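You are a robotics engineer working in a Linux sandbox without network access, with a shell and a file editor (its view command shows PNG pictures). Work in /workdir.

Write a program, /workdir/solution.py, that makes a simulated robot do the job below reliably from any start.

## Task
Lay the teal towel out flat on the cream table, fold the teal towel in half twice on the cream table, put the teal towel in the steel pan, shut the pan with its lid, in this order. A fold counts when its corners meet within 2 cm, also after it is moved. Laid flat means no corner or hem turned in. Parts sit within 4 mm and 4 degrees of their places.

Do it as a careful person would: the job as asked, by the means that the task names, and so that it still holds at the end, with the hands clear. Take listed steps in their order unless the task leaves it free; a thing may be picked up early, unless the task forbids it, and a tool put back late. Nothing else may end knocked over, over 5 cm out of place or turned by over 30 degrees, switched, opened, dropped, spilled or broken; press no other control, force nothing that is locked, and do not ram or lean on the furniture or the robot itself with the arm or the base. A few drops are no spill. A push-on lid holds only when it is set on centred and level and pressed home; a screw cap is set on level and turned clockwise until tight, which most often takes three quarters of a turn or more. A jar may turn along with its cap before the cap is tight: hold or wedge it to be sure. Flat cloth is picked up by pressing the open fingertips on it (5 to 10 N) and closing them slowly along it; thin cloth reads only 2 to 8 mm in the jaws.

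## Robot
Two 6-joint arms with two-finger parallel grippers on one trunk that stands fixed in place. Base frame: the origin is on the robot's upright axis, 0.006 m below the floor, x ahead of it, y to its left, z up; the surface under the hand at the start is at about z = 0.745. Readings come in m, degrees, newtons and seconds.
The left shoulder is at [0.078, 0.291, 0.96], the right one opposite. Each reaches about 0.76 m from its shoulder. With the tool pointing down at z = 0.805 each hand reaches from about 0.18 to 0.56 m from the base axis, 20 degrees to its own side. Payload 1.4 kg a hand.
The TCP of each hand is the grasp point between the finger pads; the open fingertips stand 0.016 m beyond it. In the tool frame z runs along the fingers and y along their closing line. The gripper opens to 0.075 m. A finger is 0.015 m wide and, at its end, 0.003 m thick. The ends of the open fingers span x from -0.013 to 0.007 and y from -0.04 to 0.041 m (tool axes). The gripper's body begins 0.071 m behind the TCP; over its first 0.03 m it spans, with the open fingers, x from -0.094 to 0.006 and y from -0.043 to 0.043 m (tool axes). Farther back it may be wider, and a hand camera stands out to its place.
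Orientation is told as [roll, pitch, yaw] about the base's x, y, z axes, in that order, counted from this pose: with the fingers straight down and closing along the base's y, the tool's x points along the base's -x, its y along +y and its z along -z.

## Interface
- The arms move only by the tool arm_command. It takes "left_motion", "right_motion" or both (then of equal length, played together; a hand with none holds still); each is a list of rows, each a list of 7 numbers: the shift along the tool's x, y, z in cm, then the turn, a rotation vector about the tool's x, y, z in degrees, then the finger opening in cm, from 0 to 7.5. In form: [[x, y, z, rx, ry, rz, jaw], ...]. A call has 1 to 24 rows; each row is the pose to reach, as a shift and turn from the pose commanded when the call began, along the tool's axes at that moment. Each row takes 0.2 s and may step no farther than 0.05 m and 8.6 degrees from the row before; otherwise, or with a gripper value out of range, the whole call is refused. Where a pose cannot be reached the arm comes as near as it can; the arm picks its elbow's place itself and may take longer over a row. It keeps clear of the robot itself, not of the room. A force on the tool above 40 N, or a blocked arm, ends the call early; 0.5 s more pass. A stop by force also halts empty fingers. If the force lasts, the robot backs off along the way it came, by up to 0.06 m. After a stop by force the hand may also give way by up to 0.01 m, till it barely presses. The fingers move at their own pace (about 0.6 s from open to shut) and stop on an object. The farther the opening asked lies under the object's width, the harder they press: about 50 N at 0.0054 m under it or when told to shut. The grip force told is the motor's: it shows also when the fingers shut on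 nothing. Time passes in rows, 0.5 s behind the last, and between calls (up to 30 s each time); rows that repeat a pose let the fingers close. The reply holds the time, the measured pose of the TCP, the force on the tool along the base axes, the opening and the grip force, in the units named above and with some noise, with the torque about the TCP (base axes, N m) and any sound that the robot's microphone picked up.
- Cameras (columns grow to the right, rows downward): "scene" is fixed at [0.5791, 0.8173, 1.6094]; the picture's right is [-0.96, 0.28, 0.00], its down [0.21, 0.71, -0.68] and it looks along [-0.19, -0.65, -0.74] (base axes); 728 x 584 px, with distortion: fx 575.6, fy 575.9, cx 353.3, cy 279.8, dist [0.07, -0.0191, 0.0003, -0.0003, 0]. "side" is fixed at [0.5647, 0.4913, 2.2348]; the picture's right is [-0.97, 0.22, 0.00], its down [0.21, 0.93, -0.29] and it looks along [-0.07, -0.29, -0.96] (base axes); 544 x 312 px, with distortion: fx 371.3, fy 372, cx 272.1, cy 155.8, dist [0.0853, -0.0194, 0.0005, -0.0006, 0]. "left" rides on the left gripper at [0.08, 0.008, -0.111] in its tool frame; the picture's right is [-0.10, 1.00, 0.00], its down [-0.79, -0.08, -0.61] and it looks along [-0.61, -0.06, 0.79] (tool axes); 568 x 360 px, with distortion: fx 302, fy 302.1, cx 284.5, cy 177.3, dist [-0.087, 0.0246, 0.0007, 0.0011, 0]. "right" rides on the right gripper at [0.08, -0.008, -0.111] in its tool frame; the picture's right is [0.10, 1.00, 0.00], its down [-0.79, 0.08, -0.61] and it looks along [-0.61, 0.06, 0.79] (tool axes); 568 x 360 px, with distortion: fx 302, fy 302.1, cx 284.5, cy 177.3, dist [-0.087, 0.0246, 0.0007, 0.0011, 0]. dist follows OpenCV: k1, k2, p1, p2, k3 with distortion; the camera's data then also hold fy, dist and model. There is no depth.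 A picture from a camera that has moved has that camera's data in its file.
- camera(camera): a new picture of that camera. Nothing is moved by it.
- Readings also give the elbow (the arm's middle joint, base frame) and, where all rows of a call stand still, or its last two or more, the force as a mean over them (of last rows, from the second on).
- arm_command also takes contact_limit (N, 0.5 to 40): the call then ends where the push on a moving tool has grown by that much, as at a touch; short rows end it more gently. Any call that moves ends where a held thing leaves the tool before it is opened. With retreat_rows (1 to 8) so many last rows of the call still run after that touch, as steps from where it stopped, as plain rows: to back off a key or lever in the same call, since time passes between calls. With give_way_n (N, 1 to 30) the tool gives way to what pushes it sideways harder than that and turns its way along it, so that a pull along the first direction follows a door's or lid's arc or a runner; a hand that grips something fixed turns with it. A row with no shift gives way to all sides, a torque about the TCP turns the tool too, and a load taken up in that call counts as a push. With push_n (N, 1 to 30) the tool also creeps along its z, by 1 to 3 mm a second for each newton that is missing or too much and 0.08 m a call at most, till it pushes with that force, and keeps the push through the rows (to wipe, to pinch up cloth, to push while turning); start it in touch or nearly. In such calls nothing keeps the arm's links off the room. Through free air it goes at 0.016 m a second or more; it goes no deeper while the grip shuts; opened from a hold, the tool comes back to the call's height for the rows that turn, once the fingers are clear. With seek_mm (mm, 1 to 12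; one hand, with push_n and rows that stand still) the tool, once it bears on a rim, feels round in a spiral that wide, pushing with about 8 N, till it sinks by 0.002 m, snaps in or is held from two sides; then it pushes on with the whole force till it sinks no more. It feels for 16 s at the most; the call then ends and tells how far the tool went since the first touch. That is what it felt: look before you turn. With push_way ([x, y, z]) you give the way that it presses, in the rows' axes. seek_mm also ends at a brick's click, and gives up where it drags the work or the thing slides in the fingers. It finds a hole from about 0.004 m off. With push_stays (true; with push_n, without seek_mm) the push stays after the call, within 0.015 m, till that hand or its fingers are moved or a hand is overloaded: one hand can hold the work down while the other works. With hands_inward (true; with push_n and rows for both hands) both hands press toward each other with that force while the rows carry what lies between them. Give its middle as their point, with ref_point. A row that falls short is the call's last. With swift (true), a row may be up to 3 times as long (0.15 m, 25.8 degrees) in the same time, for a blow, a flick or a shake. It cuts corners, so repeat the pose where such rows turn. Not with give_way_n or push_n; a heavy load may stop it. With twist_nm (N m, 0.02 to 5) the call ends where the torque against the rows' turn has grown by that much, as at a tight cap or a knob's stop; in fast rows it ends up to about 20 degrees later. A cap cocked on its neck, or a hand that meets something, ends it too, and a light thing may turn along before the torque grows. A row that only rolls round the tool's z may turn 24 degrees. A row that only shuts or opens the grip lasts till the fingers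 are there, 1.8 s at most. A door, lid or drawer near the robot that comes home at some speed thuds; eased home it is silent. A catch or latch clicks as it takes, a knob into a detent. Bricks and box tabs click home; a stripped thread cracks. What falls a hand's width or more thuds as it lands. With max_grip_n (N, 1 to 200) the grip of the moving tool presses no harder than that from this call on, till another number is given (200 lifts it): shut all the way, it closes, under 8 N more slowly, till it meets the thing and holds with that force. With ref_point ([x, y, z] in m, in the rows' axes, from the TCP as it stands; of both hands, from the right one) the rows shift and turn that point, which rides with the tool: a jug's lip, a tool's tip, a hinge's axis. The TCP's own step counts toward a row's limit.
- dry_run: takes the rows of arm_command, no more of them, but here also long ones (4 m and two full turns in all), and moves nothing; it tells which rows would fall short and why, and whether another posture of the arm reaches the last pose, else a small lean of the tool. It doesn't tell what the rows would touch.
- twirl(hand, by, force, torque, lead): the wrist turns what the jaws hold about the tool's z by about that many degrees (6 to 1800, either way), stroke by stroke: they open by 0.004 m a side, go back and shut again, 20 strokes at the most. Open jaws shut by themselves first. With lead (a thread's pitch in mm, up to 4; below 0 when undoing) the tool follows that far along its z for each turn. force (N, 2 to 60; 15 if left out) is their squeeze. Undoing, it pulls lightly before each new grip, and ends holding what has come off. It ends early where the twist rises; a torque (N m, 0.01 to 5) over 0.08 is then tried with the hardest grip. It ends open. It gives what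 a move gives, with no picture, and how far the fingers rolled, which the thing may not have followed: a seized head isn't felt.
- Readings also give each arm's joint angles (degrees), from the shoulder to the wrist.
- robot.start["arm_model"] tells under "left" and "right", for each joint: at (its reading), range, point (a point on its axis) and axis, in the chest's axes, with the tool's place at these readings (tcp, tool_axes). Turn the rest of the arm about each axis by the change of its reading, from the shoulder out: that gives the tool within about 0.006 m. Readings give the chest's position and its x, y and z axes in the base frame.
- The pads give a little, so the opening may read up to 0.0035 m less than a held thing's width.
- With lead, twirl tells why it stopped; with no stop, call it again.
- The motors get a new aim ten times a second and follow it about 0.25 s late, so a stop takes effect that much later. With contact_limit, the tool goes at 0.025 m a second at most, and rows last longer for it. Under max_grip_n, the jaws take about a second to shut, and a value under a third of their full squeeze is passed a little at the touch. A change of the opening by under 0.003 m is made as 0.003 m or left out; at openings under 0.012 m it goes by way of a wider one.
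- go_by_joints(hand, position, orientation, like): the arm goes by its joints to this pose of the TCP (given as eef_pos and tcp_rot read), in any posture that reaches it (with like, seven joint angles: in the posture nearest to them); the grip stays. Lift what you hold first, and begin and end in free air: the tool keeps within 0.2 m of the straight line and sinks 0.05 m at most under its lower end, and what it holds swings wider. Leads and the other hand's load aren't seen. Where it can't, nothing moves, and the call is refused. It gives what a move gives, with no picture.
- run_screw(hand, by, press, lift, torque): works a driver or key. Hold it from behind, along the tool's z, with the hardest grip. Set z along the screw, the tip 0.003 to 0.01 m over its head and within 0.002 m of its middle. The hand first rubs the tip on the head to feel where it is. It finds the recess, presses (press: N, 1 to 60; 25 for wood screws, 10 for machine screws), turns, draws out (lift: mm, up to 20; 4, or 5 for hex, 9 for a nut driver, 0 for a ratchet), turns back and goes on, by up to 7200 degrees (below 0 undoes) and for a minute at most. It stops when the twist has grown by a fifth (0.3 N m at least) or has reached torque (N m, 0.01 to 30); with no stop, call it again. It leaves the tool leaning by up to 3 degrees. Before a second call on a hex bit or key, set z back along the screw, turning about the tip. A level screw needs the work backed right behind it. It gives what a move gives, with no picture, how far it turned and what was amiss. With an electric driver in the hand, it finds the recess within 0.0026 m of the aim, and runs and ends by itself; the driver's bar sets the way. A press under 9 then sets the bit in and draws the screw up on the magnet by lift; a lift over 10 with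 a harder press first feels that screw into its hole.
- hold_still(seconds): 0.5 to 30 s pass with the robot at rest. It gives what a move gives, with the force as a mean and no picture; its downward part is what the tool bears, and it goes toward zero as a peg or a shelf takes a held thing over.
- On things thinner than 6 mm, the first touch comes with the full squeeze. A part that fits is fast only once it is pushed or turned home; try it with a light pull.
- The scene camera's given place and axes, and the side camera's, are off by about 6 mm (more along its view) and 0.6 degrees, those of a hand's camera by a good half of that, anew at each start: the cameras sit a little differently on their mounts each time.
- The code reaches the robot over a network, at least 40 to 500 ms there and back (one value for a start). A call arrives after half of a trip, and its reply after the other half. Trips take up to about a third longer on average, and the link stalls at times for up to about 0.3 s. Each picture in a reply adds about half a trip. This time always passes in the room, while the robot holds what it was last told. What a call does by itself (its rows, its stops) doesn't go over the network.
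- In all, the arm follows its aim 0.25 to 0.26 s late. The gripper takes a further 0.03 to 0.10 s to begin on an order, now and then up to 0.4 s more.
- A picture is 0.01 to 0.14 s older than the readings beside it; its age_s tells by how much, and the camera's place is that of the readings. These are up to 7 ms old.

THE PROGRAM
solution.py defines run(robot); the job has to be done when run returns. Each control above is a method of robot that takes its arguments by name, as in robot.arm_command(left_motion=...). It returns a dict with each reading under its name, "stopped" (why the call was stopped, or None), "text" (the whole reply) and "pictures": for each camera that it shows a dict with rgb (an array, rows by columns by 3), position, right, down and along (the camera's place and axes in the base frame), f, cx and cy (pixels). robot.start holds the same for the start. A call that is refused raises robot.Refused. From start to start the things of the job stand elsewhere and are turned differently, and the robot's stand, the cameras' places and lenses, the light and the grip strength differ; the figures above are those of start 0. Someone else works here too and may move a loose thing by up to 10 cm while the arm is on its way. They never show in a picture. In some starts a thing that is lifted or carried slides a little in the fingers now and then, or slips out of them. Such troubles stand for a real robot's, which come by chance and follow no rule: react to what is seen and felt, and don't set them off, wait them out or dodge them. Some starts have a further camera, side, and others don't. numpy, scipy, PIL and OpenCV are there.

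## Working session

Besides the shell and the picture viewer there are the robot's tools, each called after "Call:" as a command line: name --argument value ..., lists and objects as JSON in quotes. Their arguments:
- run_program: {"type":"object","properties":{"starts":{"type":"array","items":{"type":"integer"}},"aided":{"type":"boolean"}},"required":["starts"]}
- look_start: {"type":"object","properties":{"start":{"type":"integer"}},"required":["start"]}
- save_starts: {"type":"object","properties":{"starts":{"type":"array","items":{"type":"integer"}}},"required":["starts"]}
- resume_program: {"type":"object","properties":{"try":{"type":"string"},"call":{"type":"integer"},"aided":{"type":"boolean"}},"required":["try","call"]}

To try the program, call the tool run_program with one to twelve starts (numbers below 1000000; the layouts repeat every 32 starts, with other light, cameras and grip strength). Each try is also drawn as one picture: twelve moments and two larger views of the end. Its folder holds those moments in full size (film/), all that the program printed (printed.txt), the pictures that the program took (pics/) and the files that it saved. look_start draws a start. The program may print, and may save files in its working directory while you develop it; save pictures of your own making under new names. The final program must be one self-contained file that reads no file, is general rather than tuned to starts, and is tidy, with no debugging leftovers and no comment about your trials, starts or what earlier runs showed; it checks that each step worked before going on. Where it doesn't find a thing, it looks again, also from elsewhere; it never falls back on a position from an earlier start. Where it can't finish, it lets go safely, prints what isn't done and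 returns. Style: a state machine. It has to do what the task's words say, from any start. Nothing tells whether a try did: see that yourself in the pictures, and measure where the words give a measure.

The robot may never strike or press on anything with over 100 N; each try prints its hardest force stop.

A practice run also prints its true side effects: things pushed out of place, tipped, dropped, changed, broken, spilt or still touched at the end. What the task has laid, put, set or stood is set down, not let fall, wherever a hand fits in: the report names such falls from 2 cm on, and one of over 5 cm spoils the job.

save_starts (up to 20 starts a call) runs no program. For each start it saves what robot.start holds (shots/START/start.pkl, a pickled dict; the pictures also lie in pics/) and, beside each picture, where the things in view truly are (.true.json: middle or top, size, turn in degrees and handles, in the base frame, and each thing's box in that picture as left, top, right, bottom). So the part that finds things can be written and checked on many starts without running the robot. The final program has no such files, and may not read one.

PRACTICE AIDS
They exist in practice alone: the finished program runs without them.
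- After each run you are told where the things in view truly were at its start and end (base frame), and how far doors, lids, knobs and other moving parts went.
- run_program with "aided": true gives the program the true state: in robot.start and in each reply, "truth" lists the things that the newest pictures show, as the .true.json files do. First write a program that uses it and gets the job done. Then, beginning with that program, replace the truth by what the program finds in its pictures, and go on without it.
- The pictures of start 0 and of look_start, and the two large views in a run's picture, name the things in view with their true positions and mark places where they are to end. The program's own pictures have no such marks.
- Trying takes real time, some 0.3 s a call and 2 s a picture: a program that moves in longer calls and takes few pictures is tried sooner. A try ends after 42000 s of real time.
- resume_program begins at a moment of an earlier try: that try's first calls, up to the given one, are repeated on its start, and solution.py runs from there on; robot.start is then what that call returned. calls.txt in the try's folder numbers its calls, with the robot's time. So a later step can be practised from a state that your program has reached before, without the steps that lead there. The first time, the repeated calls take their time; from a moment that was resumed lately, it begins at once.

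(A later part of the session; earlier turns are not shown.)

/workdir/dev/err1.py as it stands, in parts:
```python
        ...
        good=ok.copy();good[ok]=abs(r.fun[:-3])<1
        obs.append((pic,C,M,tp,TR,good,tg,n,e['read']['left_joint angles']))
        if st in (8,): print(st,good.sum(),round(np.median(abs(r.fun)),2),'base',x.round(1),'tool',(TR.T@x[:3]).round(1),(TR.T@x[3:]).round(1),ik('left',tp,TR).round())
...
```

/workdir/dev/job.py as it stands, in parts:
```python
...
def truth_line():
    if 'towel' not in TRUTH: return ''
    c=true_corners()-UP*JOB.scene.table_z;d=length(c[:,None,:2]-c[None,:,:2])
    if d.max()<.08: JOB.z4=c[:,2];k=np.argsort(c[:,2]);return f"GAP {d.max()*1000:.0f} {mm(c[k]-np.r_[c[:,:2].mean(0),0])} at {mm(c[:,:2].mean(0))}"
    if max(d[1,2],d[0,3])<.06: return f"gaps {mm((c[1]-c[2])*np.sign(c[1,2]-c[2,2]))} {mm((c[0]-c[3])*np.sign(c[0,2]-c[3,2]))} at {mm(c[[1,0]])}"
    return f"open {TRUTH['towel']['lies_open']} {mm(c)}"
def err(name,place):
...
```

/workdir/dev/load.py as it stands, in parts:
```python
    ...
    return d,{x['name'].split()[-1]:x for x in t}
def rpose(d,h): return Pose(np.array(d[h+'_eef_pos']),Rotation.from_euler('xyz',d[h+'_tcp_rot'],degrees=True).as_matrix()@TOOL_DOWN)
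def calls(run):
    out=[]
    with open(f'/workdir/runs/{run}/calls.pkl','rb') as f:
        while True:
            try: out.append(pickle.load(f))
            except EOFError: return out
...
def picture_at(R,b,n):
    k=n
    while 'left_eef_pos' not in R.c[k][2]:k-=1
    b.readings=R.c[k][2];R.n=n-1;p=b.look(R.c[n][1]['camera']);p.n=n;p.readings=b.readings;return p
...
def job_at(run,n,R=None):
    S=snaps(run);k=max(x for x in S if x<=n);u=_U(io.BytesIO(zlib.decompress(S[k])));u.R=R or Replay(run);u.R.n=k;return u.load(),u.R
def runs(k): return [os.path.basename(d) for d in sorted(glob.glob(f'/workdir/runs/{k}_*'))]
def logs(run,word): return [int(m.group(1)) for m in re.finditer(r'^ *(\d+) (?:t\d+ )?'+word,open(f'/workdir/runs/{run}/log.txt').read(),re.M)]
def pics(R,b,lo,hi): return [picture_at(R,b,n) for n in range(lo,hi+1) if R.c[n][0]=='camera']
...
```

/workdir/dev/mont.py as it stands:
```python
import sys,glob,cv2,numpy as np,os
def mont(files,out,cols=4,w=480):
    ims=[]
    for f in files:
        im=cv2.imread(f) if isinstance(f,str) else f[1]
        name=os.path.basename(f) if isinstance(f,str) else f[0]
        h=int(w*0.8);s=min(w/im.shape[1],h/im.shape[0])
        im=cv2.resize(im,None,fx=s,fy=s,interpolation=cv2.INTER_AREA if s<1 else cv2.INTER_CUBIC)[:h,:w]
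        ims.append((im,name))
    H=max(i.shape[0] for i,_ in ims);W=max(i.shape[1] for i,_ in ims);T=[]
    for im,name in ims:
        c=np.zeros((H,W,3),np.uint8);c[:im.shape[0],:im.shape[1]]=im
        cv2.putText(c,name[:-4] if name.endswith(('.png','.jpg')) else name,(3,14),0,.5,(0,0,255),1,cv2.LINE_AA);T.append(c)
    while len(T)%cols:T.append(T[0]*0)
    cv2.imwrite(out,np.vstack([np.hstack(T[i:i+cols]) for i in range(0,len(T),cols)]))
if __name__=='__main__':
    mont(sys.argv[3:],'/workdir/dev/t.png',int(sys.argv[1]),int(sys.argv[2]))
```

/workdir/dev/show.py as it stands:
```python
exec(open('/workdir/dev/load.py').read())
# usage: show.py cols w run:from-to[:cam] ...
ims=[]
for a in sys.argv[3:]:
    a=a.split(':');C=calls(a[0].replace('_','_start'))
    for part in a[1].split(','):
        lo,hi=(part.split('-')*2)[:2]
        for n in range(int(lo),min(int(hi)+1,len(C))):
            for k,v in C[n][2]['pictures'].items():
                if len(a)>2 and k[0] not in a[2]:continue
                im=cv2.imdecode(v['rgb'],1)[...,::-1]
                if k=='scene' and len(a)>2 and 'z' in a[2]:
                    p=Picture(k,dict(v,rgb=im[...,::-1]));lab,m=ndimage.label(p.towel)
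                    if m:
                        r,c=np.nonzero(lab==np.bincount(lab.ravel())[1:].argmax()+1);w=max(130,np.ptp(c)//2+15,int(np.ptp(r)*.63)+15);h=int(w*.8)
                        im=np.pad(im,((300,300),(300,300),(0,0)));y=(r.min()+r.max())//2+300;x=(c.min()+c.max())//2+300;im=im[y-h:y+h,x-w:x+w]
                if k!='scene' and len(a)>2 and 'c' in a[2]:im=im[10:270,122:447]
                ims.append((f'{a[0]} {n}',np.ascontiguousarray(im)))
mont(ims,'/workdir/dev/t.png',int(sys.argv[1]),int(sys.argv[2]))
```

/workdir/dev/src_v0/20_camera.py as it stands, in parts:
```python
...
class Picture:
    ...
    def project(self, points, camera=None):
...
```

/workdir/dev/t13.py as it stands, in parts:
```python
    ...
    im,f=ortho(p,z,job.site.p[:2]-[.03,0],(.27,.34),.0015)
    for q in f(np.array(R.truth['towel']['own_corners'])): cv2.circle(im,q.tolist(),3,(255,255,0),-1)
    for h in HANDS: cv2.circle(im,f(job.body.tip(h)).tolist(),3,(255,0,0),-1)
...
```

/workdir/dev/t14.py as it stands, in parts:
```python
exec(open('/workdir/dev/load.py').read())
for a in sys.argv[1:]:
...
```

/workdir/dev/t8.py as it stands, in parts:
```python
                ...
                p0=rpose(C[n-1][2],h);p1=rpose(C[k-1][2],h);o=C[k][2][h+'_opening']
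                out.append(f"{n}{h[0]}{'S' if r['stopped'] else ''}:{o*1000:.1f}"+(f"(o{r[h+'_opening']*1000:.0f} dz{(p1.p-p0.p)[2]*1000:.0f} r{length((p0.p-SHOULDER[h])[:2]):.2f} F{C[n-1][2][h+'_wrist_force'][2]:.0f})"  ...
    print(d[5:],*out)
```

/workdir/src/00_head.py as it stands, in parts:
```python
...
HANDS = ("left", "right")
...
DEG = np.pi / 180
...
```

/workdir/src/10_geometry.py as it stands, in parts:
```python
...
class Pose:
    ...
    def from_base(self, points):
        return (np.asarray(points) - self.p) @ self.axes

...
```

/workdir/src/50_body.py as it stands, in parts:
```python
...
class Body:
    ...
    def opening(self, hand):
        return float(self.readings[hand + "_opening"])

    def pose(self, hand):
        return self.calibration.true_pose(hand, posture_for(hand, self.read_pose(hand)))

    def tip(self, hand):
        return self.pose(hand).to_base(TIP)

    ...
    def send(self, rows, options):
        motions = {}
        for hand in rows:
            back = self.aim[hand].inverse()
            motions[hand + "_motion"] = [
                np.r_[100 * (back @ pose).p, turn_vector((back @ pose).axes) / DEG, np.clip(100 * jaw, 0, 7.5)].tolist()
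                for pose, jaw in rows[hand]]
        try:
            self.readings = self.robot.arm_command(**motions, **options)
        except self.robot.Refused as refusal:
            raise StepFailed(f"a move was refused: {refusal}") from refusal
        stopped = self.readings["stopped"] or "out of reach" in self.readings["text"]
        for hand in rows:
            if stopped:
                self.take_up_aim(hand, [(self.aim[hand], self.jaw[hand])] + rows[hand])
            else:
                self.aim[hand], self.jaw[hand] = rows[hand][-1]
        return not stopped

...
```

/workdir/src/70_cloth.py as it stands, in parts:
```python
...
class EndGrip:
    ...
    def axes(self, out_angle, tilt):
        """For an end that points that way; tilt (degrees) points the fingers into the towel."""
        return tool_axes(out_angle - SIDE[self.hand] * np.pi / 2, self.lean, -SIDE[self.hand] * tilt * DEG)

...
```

```bash
cd /workdir; cat > dev/t4.py <<'E'
exec(open('/workdir/dev/load.py').read())
C=calls(sys.argv[1].replace('_','_start'))
for n in range(int(sys.argv[2]),int(sys.argv[3])+1):
    name,kw,r=C[n]
    for h in HANDS:
        if h+'_motion' in kw: print(n,h[0],len(kw[h+'_motion']),'P'*('push_n' in kw),*[str(np.round(v).astype(int).tolist()).replace(' ','') for v in (np.array(kw[h+'_motion'][-1])*[10,10,10,1,1,1,10],np.array(r[h+'_eef_pos'])*1000,r[h+'_joint angles'],r[h+'_wrist_force'])],round(r[h+'_opening']*1000,1),(r['stopped'] or '')[:60],*re.findall(r'\(row.*?\)$',r['text'],re.M))
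E
python dev/t4.py 036_0 128 143; echo; python dev/t4.py 036_7 191 194; echo; python dev/t4.py 036_10 151 158; echo;  python dev/t4.py 036_10 296 302; echo; python dev/t4.py 036_17 278 283; cat src/40_calibration.py | head -50
```

```text
128 l 1  [7,3,0,0,0,0,0] [301,408,1060] [-17,-11,0,96,81,86,-85] [-2,-3,-2] 3.2 
128 r 1  [6,-3,-1,0,0,0,0] [306,-89,1058] [42,8,0,77,79,88,-22] [2,4,2] 3.6 
129 l 1  [7,3,0,0,0,0,0] [302,413,1061] [-19,-10,0,96,81,85,-86] [0,-2,0] 3.2 
129 r 1  [6,-3,-1,0,0,0,0] [306,-93,1058] [42,8,0,78,79,87,-23] [1,3,2] 3.6 
130 l 1  [7,3,0,0,0,0,0] [302,418,1060] [-20,-10,0,95,82,84,-88] [-3,-2,-4] 3.2 
130 r 1  [6,-3,-1,0,0,0,0] [307,-96,1058] [41,6,0,79,78,86,-24] [2,6,2] 3.6 
131 l 18  [-85,163,313,11,3,0,0] [562,413,806] [-9,65,0,44,68,87,-76] [-9,-2,-1] 3.2 
131 r 18  [-55,-198,293,4,6,-1,0] [551,-81,804] [27,70,0,34,64,90,-38] [-11,-4,0] 3.6 
135 r 4  [9,-4,-28,-1,1,0,50] [548,-97,825] [26,69,0,32,69,90,-40] [9,4,-1] 49.6 
136 r 3  [9,-15,-63,4,-2,0,50] [546,-119,886] [24,57,0,42,68,92,-41] [-10,-4,-2] 49.6 
137 r 12  [-91,159,27,0,3,56,75] [452,31,853] [40,62,0,39,68,96,30] [4,3,1] 74.4 
139 r 4  [12,68,0,1,-10,15,75] [428,94,848] [48,60,0,45,60,105,52] [-4,-4,-2] 74.4 
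141 r 24  [-17,13,5,-5,5,-170,75] [450,106,854] [55,62,0,45,64,106,-109] [-6,-9,0] 74.4 
143 r 23  [-43,37,48,-9,-5,153,45] [439,98,841] [55,77,0,16,79,105,-75] [1,0,0] 68.4  (row 6: the arm can't take that pose from this posture; short by 0.003 m and 6.0 degrees)

191 l 17  [-12,56,250,34,-9,-119,10] [505,160,790] [18,72,0,34,76,91,-1] [-6,1,1] 9.1 
192 l 1  [0,0,1,0,0,0,10] [508,159,788] [18,74,0,32,77,91,-1] [-5,1,1] 9.1 
193 l 1  [0,0,0,0,0,0,10] [508,159,788] [18,74,0,32,77,91,-1] [-2,0,0] 9.1 
194 l 1  [0,0,0,0,0,0,10] [508,159,788] [18,74,0,32,77,91,-1] [-2,2,0] 9.1 

153 r 4  [25,13,-14,-4,4,0,50] [520,-179,771] [19,74,0,35,76,91,-48] [9,4,-1] 50.2 
154 r 3  [24,-2,-61,1,-1,0,50] [515,-200,833] [17,65,0,40,80,91,-50] [0,0,-1] 50.2 
155 r 12  [-107,122,22,4,2,59,75] [448,-56,818] [31,68,0,36,80,94,23] [-7,-5,0] 74.6 
156 r 1  [0,1,1,0,0,0,75] [448,-56,819] [31,68,0,36,80,94,24] [1,0,0] 74.6 
157 r 1  [0,1,1,0,0,0,75] [448,-56,818] [32,68,0,36,80,94,24] [1,0,0] 74.6 
158 r 1  [0,0,0,0,0,0,75] [447,-56,815] [32,70,0,34,82,94,24] [7,3,-1] 74.6 

296 l 6  [55,61,79,0,0,0,0] [447,297,885] [4,32,0,84,60,90,-41] [-4,1,-1] 4.0 
297 r 14  [-49,374,88,-9,29,45,75] [404,3,934] [27,45,0,61,77,64,85] [0,0,2] 74.6 
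299 r 20  [-86,-24,123,43,7,-135,75] [394,-25,788] [43,75,0,32,88,90,-42] [6,5,-1] 74.6 
300 r 1  [0,1,1,0,0,0,75] [391,-28,783] [43,75,0,33,88,90,-42] [-8,-8,0] 74.6 
301 r 1  [0,0,0,0,0,0,75] [392,-27,785] [43,75,0,33,88,90,-42] [0,-3,-1] 74.6 
302 r 1  [0,0,0,0,0,0,75] [392,-27,785] [43,75,0,33,88,90,-42] [-2,-2,-1] 74.6 

278 l 16  [-105,60,-64,-18,-24,109,75] [269,332,1020] [-8,-9,0,103,79,91,4] [-1,0,-1] 75.0 
279 r 20  [-244,89,49,17,-24,-131,75] [550,-145,869] [18,48,0,62,52,80,-48] [-4,0,0] 74.5 
281 r 10  [-42,21,12,-7,10,-64,75] [552,-100,867] [26,50,0,60,59,89,-104] [-3,-3,0] 74.5 
283 r 22  [3,10,59,-2,-4,-144,45] [550,-99,858] [26,49,0,64,57,89,-117] [3,2,1] 70.6  (row 3: joint 6 at its end (1 is at the shoulder); short by 0.003 m and 7.0 degrees)


# ---------------------------------------------------------------- self-calibration

TIP_CORNERS = np.array([[0.006, 0.039, FINGERTIP], [0.006, -0.039, FINGERTIP]])


class Calibration:
    """How far the joints and the cameras truly lie from what is told of them."""

    ARM_SPREAD = np.r_[np.array([0.6, 0.4, 0.4, 2, 2, 2]) * DEG, 0.002, 0.002, 0.002]
    MOUNT_SPREAD = np.array([0.003, 0.003, 0.006, 0.4 * DEG, 0.4 * DEG, 0.4 * DEG])
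    PLAY = np.repeat([0.0015, 0.2 * DEG], 3)

    def __init__(self, mounts):
        self.mounts = mounts
        self.joint_errors = {hand: np.zeros(6) for hand in HANDS}
        self.arm_shifts = {hand: np.zeros(3) for hand in HANDS}
        self.mount_errors = {name: np.zeros(6) for name in HANDS + ("scene",)}

    def true_pose(self, hand, read_posture):
        return forward(hand, read_posture + self.joint_errors[hand])[0].shifted(self.arm_shifts[hand])

    def read_posture(self, hand, true_pose):
        return posture_for(hand, true_pose.shifted(-self.arm_shifts[hand])) - self.joint_errors[hand]

    def mount(self, hand):
        return self.mounts[hand].nudged(self.mount_errors[hand])

    def camera(self, picture):
        if picture.name in HANDS:
            return self.true_pose(picture.name, picture.posture) @ self.mount(picture.name)
        return picture.told.nudged(self.mount_errors[picture.name])

    def find_fingertips(self, pictures):
        """Pairs of an open fingertip and its pixel; only the fingers are dark in all of a hand's pictures."""
        brightest = np.max([picture.smooth.mean(axis=2) for picture in pictures], axis=0)
        found = []
        for tip in TIP_CORNERS:
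            left, top = pictures[0].project(tip, self.mounts[pictures[0].name]).astype(int) - 35
            patch = brightest[top:top + 85, left:left + 70]
            labels, _ = ndimage.label(patch < (np.percentile(patch, 80) + np.percentile(patch[-15:], 10)) / 2)
            finger = labels[-1][labels[-1] > 0]
            if finger.size:
                rows, columns = np.nonzero(labels == np.bincount(finger).argmax())
                end = rows <= rows.min() + 1
                if rows.min() > 3 and end.sum() < 20:
                    found.append((tip, np.array([left + columns[end].mean(), top + rows.min() - 0.5])))
        return found
```

```bash
cd /workdir; python dev/show.py 4 390 036_0:138-142,270-275:lr 036_23:78-85,440-470:lr; sed -n '/^49 /,$p' runs/036_start23/log.txt | grep -E 'hang|held|span|FAIL' | sed -E 's/, /,/g; s/^ +//; s/\[[01]\.0[0-9]{8,}[^]]*\]//' | cut -c1-70 | tr '\n' ';'
```

```text
(no output)
```

View /workdir/dev/t.png

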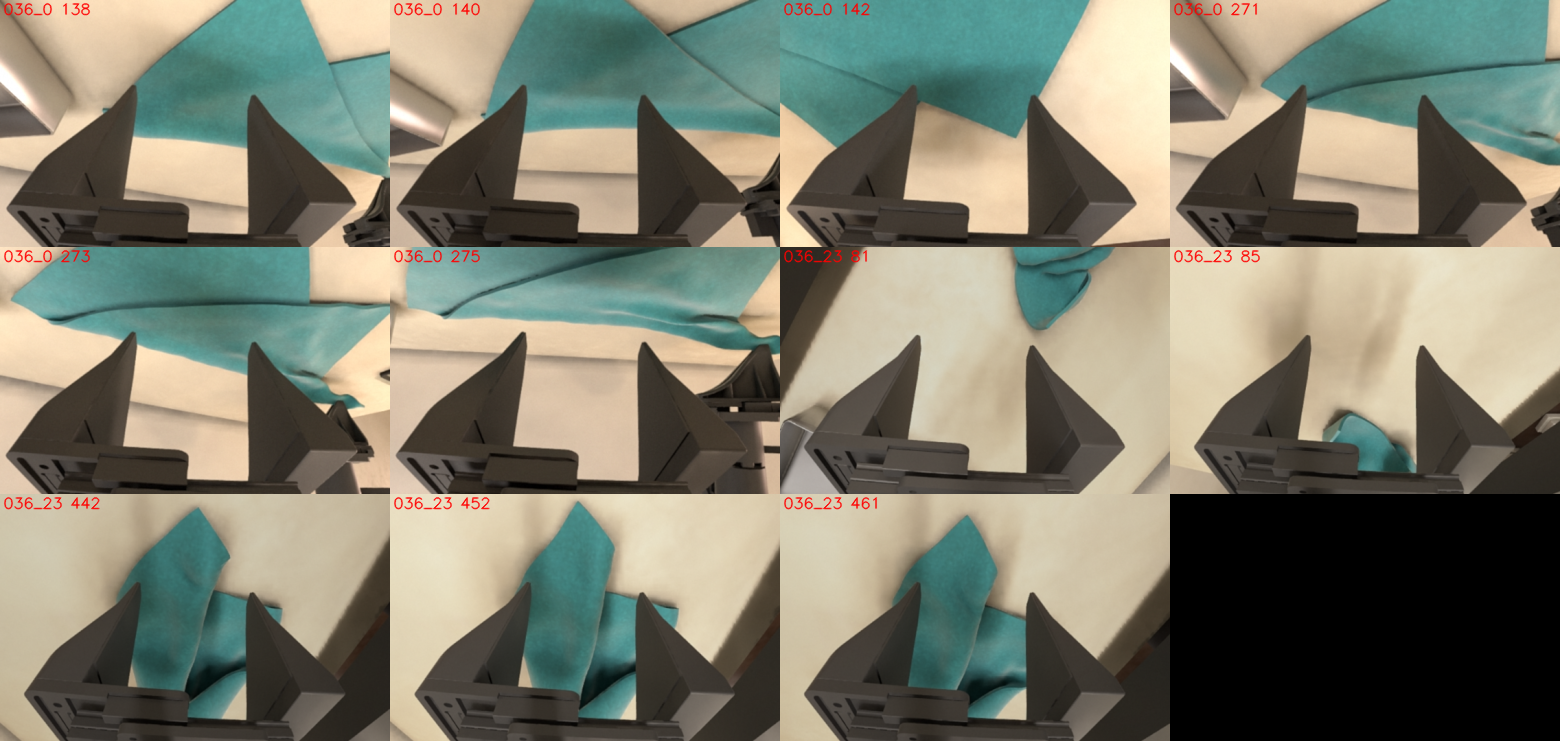

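```bash
cd /workdir; python dev/t4.py 036_23 443 460 | grep -E ' P |^4(46|50|56)'; python dev/t4.py 036_23 395 401;python dev/t4.py 036_5 265 270; python dev/t4.py 036_10 256 259; cat dev/t8.py; for s in 0 5 7 13 23; do grep -E 'hang|held|span|FAIL' runs/036_start$s/log.txt | head -28| python -c "
import sys,re
o=[]
for l in sys.stdin:
    w=l.split()
    if w[1]=='hang': a=re.findall(r'\[(.*?)\]',l);o.append('@'+w[0]+' h'+'/'.join('%.0f'%(100*float(x)) for x in a[0].split(',') if x)+'=%.0f'%(100*float(a[2].split(',')[2])))
    elif w[1]=='held': o.append(re.sub(r\"[ '()]\",'',l.split('held')[1]).strip().replace(',',':'))
    elif w[1]=='span': o.append('S'+w[2][2:4])
    else: o.append('!')
print($s,*o)"; done
```

```text
446 r 1  [0,0,8,0,0,0,45] [368,-30,768] [45,48,0,86,44,89,-40] [-3,-3,3] 43.9 
447 r 4 P [0,0,0,0,0,0,45] [368,-30,766] [45,48,0,86,44,89,-40] [-3,-2,6] 43.9 
448 r 8 P [0,0,0,0,0,0,0] [372,-29,765] [45,49,0,85,44,90,-40] [-3,-1,10] 0.0 
450 r 1  [-2,-2,-11,0,0,0,0] [372,-26,787] [45,47,0,83,48,90,-40] [0,0,-1] 0.0 
456 r 1  [0,0,8,0,0,0,45] [373,-28,768] [45,48,0,86,44,90,-48] [-1,-1,2] 43.5 
457 r 4 P [0,0,0,0,0,0,45] [373,-28,767] [45,48,0,86,43,90,-48] [-3,-2,5] 43.9 
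458 r 8 P [0,0,0,0,0,0,0] [378,-26,766] [45,48,0,86,43,90,-48] [-2,-1,11] 0.0 
395 r 1  [0,0,8,0,0,0,45] [410,-61,767] [32,52,0,78,48,90,25] [-1,0,2] 45.2 
396 r 4 P [0,0,0,0,0,0,45] [410,-61,766] [32,52,0,78,47,90,25] [-1,-1,6] 45.2 
397 r 8 P [0,0,0,0,0,0,0] [411,-59,765] [32,53,0,78,47,89,24] [1,0,10] 3.7 
398 r 3  [-4,4,-39,0,0,0,0] [409,-58,777] [32,52,0,76,50,89,25] [4,2,-2] 3.7 
399 r 1  [-1,-1,-8,0,0,0,0] [411,-59,786] [32,51,0,75,52,89,24] [0,0,-2] 3.7 
401 l 18  [-71,17,-290,-30,-29,-24,0] [540,180,1059] [18,36,0,43,70,92,-33] [-8,3,-5] 4.8 stopped in row 17 (right hand): the held thing left the tool
401 r 18  [-156,-104,-310,7,-45,-35,0] [536,-145,1067] [20,33,0,47,65,91,-19] [4,1,4] 0.0 stopped in row 17 (right hand): the held thing left the tool
265 r 1  [1,0,8,0,0,0,45] [302,-133,764] [34,28,0,124,22,89,-4] [0,0,2] 44.5 
266 r 4 P [0,0,0,0,0,0,45] [302,-133,761] [34,28,0,124,22,89,-4] [-4,-3,8] 44.5 
267 r 8 P [0,0,0,0,0,0,0] [302,-132,761] [34,28,0,124,22,89,-3] [-1,0,10] 4.5 
268 r 3  [-5,1,-40,0,0,0,0] [303,-131,787] [35,24,0,122,28,89,-3] [0,0,-2] 4.5 
270 l 18  [-222,158,-307,-23,-35,0,0] [558,195,1091] [14,33,0,42,65,90,-30] [0,-1,0] 0.0 stopped in row 18 (left hand): the held thing left the tool;
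270 r 18  [-242,-161,-306,19,-41,-8,0] [546,-130,1089] [21,29,0,51,57,90,-23] [0,0,1] 4.5 stopped in row 18 (left hand): the held thing left the tool;
256 l 3  [-7,-3,-37,0,0,0,0] [456,147,775] [21,53,0,74,52,90,4] [-2,0,0] 4.0 
257 l 1  [1,1,-6,0,0,0,0] [455,148,778] [21,53,0,74,52,90,4] [2,0,-1] 4.0 
259 l 24  [24,-87,-470,4,-57,24,0] [410,76,1094] [33,23,0,51,78,90,-2] [1,0,0] 0.0 stopped in row 18 (left hand): the held thing left the tool;
exec(open('/workdir/dev/load.py').read())
import os
for d in sorted(glob.glob(f'runs/{sys.argv[1]}_*')):
    C=calls(os.path.basename(d));out=[]
    for n,(name,kw,r) in enumerate(C):
        for h in HANDS:
            if 'push_n' in kw and len(kw.get(h+'_motion',[]))==8:
                k=n
                while 'push_n' in C[k][1]:k+=1
                p0=rpose(C[n-1][2],h);p1=rpose(C[k-1][2],h);o=C[k][2][h+'_opening']
                out.append(f"{n}{h[0]}{'S' if r['stopped'] else ''}:{o*1000:.1f}"+(f"(o{r[h+'_opening']*1000:.0f} dz{(p1.p-p0.p)[2]*1000:.0f} r{length((p0.p-SHOULDER[h])[:2]):.2f} F{C[n-1][2][h+'_wrist_force'][2]:.0f})" if o<.002 or r['stopped'] else ''))
    print(d[5:],*out)
0 l:3:57 @78 h32/34=36 l:3:130r:1:50 @103 h52/44=46 l:3:43r:1:50 S50 ! ! l:2:40 @174 h55/51=52 l:2:41r:0:117 S38 @207 h40/41=35 l:2:45r:0:118 S37 @234 h42/42=44 l:2:46r:0:36 S51 ! l:1:38 @306 h40/51=48 l:1:40r:3:37 S51 l:1:39r:0:119 S28 l:1:41 @389 h35/46=43 l:1:40r:3:39
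5 r:1:25 @76 h35/36=35 l:3:38r:2:68 @101 h36/41=39 l:3:41r:1:63 S44 @134 h43/48=47 l:0:24r:1:111 S42 @165 h42/46=46 ! l:0:23r:2:48 S53 l:3:35r:2:52 S38 l:3:36r:2:40 ! ! ! ! r:1:57 @318 h38/37=35 l:0:54r:2:50 @343 h30/52=45 l:3:96r:1:28 S44 @375 h53/43=45 l:3:35r:1:41
7 r:3:42 @75 h36/32=35 l:0:16r:3:145 @99 h31/38=36 l:1:127r:3:35 S39 @128 h60/49=52 l:1:43r:3:39 S49 l:1:40r:0:37 S36 ! ! ! ! l:1:46r:0:41 S38 r:3:37 @350 h55/47=51 l:1:45r:3:41 S51 l:1:42r:0:40 S37 r:3:37 @468 h59/47=52 l:1:38r:3:36
13 l:3:48 @76 h36/34=37 l:3:127r:1:38 @101 h34/38=39 l:3:46r:1:37 S39 @130 h38/33=40 l:3:56r:1:45 S38 @160 h32=36 l:3:37r:1:126 S31 @189 h27=25 ! ! ! ! ! ! ! ! ! ! ! ! ! !
23 l:0:43 @76 h43=30 ! l:2:59 @116 h43/40=43 l:2:66r:0:53 @151 h32/35=35 l:2:43r:0:126 S43 @184 h47/41=44 l:2:44r:0:50 S43 @218 h32/38=34 l:2:40r:0:90 S44 @250 h51/54=49 l:2:39r:0:45 S52 l:1:35r:0:42 S37 r:0:45 @329 h38/39=41 l:2:45r:0:46 @354 h42/42=40 l:2:45r:0:46 S47 l:2:43r:3:40 !
```

```bash
cd /workdir; cat > dev/t15.py <<'E'
exec(open('/workdir/dev/load.py').read())
ims=[]
for a in sys.argv[3:]:
    run,n=a.split(':');run=run.replace('_','_start');n=int(n);job,R=job_at(run,n)
    hi=next(k for k in range(n,n+40) if 'push_n' in R.c[k][1]);P=pics(R,job.body,n+1,hi);job.body.readings=R.c[hi][2];tip=job.body.tip(P[0].name)
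    for p in (P[0],P[-1]):
        im=p.rgb[...,::-1].copy()
        for q in p.project(np.array(R.truth['towel']['own_corners'])): cv2.circle(im,q.astype(int).tolist(),4,(0,255,255),-1)
        cv2.circle(im,p.project(tip).astype(int).tolist(),4,(0,0,255),-1);ims.append((a,im[:290,100:470].copy()))
mont(ims,'/workdir/dev/t.png',int(sys.argv[1]),int(sys.argv[2]))
E
python dev/t15.py 6 260 036_0:174 036_0:207 036_5:134 036_7:75 036_7:99 036_13:76 036_13:160 036_23:151 036_23:218 036_5:343 036_13:101 036_13:130
```

```text
(no output)
```

View /workdir/dev/t.png

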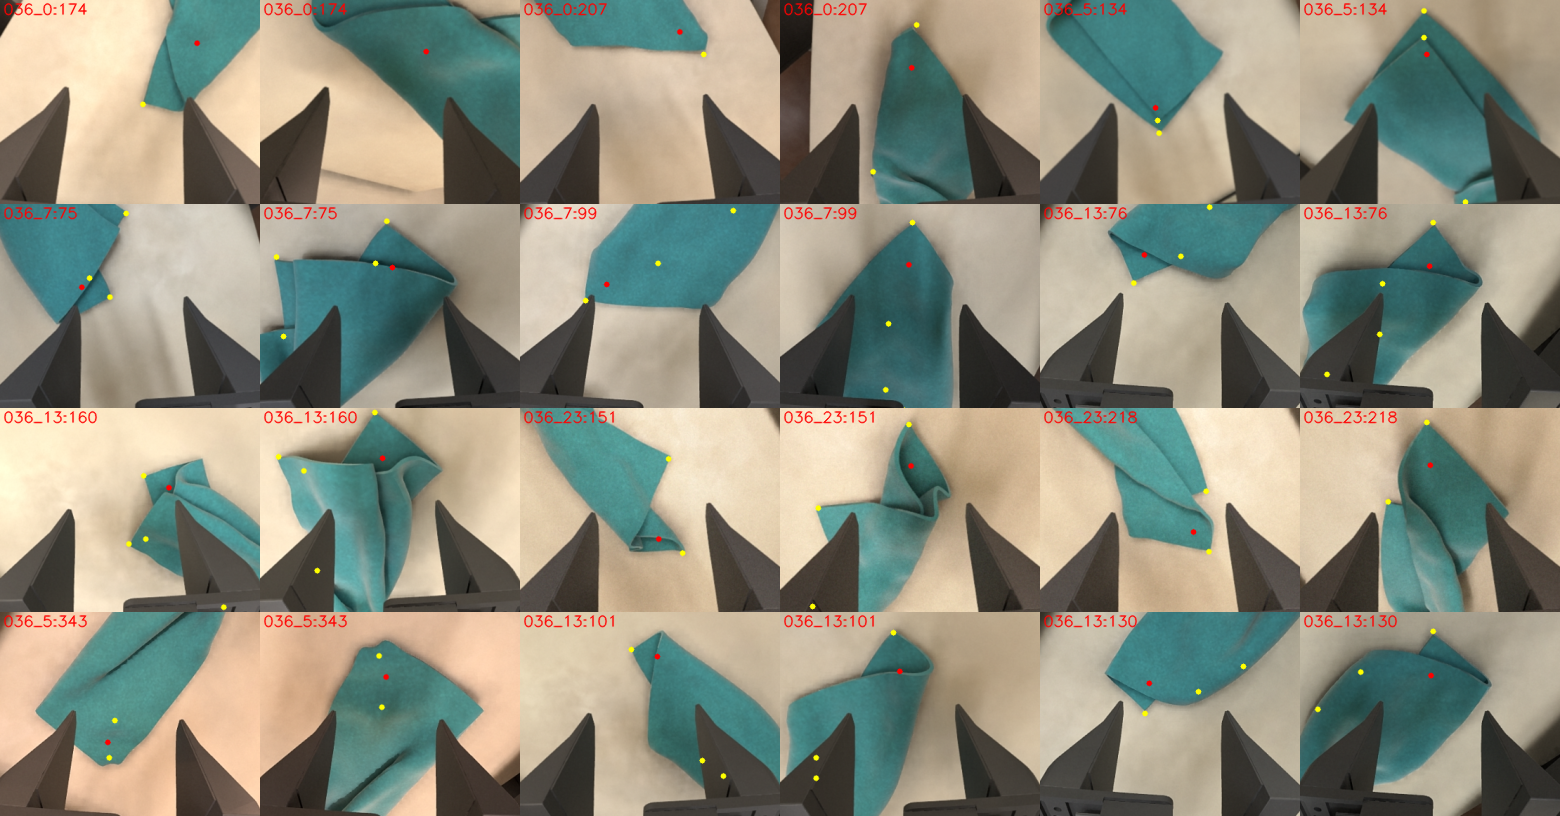

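```bash
cd /workdir; cat > dev/t16.py <<'E'
exec(open('/workdir/dev/load.py').read())
for run in sum([runs(a) for a in sys.argv[1:]],[]):
    R=None
    for n in logs(run,'LAY_OUT'):
        job,R=job_at(run,n,R);k=next((k for k in range(n+1,min(n+20,len(R.c))) if R.c[k][0]=='camera'),None)
        if k is None or R.c[k+1][0]!='arm_command' or k+9>len(R.c) or R.c[k-1][2]['left_opening']>.02:continue
        p=picture_at(R,job.body,k);c=job.site.from_base(np.array(R.truth['towel']['own_corners']));low=c[np.argsort(c[:,2])[:2]];low=low[np.argsort(-low[:,1])]
        t=job.site.from_base(np.array([job.body.tip(h) for h in HANDS]));lean=[round(np.arccos(-job.body.pose(h).axes[2,2])/DEG) for h in HANDS]
        pics(R,job.body,k+1,k+8);f=lambda v:str((v*1000).round().astype(int).tolist()).replace(' ','')
        print(run[9:],n,job.hem,f(t.mean(0)[[0,2]]),lean,f(low),R.truth['towel']['lies_open'])
E
python dev/t16.py 036 037; python dev/t12.py 3 400 036_27:221 036_5:240 036_12:238 037_31:743
```

```text
0 357 -1 [168,332] [38, 56] [[133,-85,218],[233,-158,56]] 0.45
12 145 -1 [168,336] [38, 51] [[166,223,102],[160,-193,70]] 0.9
12 187 -1 [165,335] [38, 51] [[156,202,102],[191,-211,88]] 1.0
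12 222 -1 [167,336] [38, 50] [[167,204,94],[190,-226,120]] 0.99
12 447 -1 [168,332] [37, 51] [[190,221,85],[138,-218,70]] 0.99
12 495 -1 [166,337] [38, 51] [[201,234,117],[148,-199,73]] 1.0
17 148 -1 [168,330] [41, 51] [[198,202,73],[173,-234,82]] 1.0
20 150 -1 [167,335] [38, 56] [[161,231,84],[168,-203,78]] 1.0
20 268 -1 [165,337] [38, 57] [[175,171,83],[161,-217,160]] 0.97
20 317 -1 [166,338] [38, 57] [[165,191,82],[156,-210,142]] 1.0
23 296 -1 [168,334] [44, 44] [[163,254,85],[150,42,202]] 0.52
24 149 -1 [168,335] [41, 42] [[74,150,148],[181,-195,83]] 0.89
24 193 -1 [167,338] [42, 41] [[151,202,85],[189,-227,90]] 1.0
24 324 -1 [170,336] [41, 42] [[135,197,74],[179,-232,82]] 1.0
27 153 -1 [168,328] [50, 51] [[173,226,109],[165,-207,73]] 0.99
27 203 -1 [167,332] [50, 51] [[189,208,105],[179,-225,130]] 0.94
27 253 -1 [167,334] [50, 51] [[176,220,112],[178,-220,105]] 0.94
27 303 -1 [168,333] [50, 51] [[174,213,109],[197,-220,118]] 0.93
27 353 -1 [168,334] [50, 51] [[186,214,110],[187,-222,114]] 0.94
27 403 -1 [167,333] [50, 50] [[153,200,70],[165,-236,106]] 1.0
27 454 -1 [167,334] [50, 50] [[177,216,112],[191,-221,115]] 0.94
31 147 -1 [168,334] [41, 47] [[159,224,110],[176,-215,91]] 1.0
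31 301 -1 [167,336] [42, 47] [[194,217,93],[177,-206,104]] 1.0
5 224 -1 [168,335] [41, 44] [[168,199,75],[212,-228,129]] 1.0
7 174 -1 [168,334] [44, 45] [[154,173,127],[194,-196,91]] 0.9
7 279 -1 [167,335] [44, 45] [[187,212,113],[177,-204,110]] 1.0
7 397 -1 [167,336] [44, 45] [[116,200,122],[188,-215,96]] 1.0
31 136 -1 [168,336] [42, 47] [[187,219,130],[169,-213,87]] 0.96
31 170 -1 [166,338] [41, 47] [[176,208,78],[178,-231,96]] 1.0
31 300 -1 [167,334] [42, 47] [[156,199,51],[172,-233,98]] 1.0
31 630 -1 [168,334] [41, 48] [[171,200,87],[181,-240,124]] 0.97
31 678 -1 [166,336] [41, 47] [[163,207,94],[191,-225,120]] 0.93
31 726 -1 [167,337] [41, 48] [[161,204,116],[133,-195,74]] 1.0
31 913 -1 [169,336] [41, 47] [[189,216,88],[176,-227,97]] 1.0
31 1188 -1 [167,334] [41, 48] [[217,176,138],[204,-203,134]] 0.96
31 1246 -1 [168,339] [42, 48] [[191,181,68],[176,-254,126]] 0.94
```

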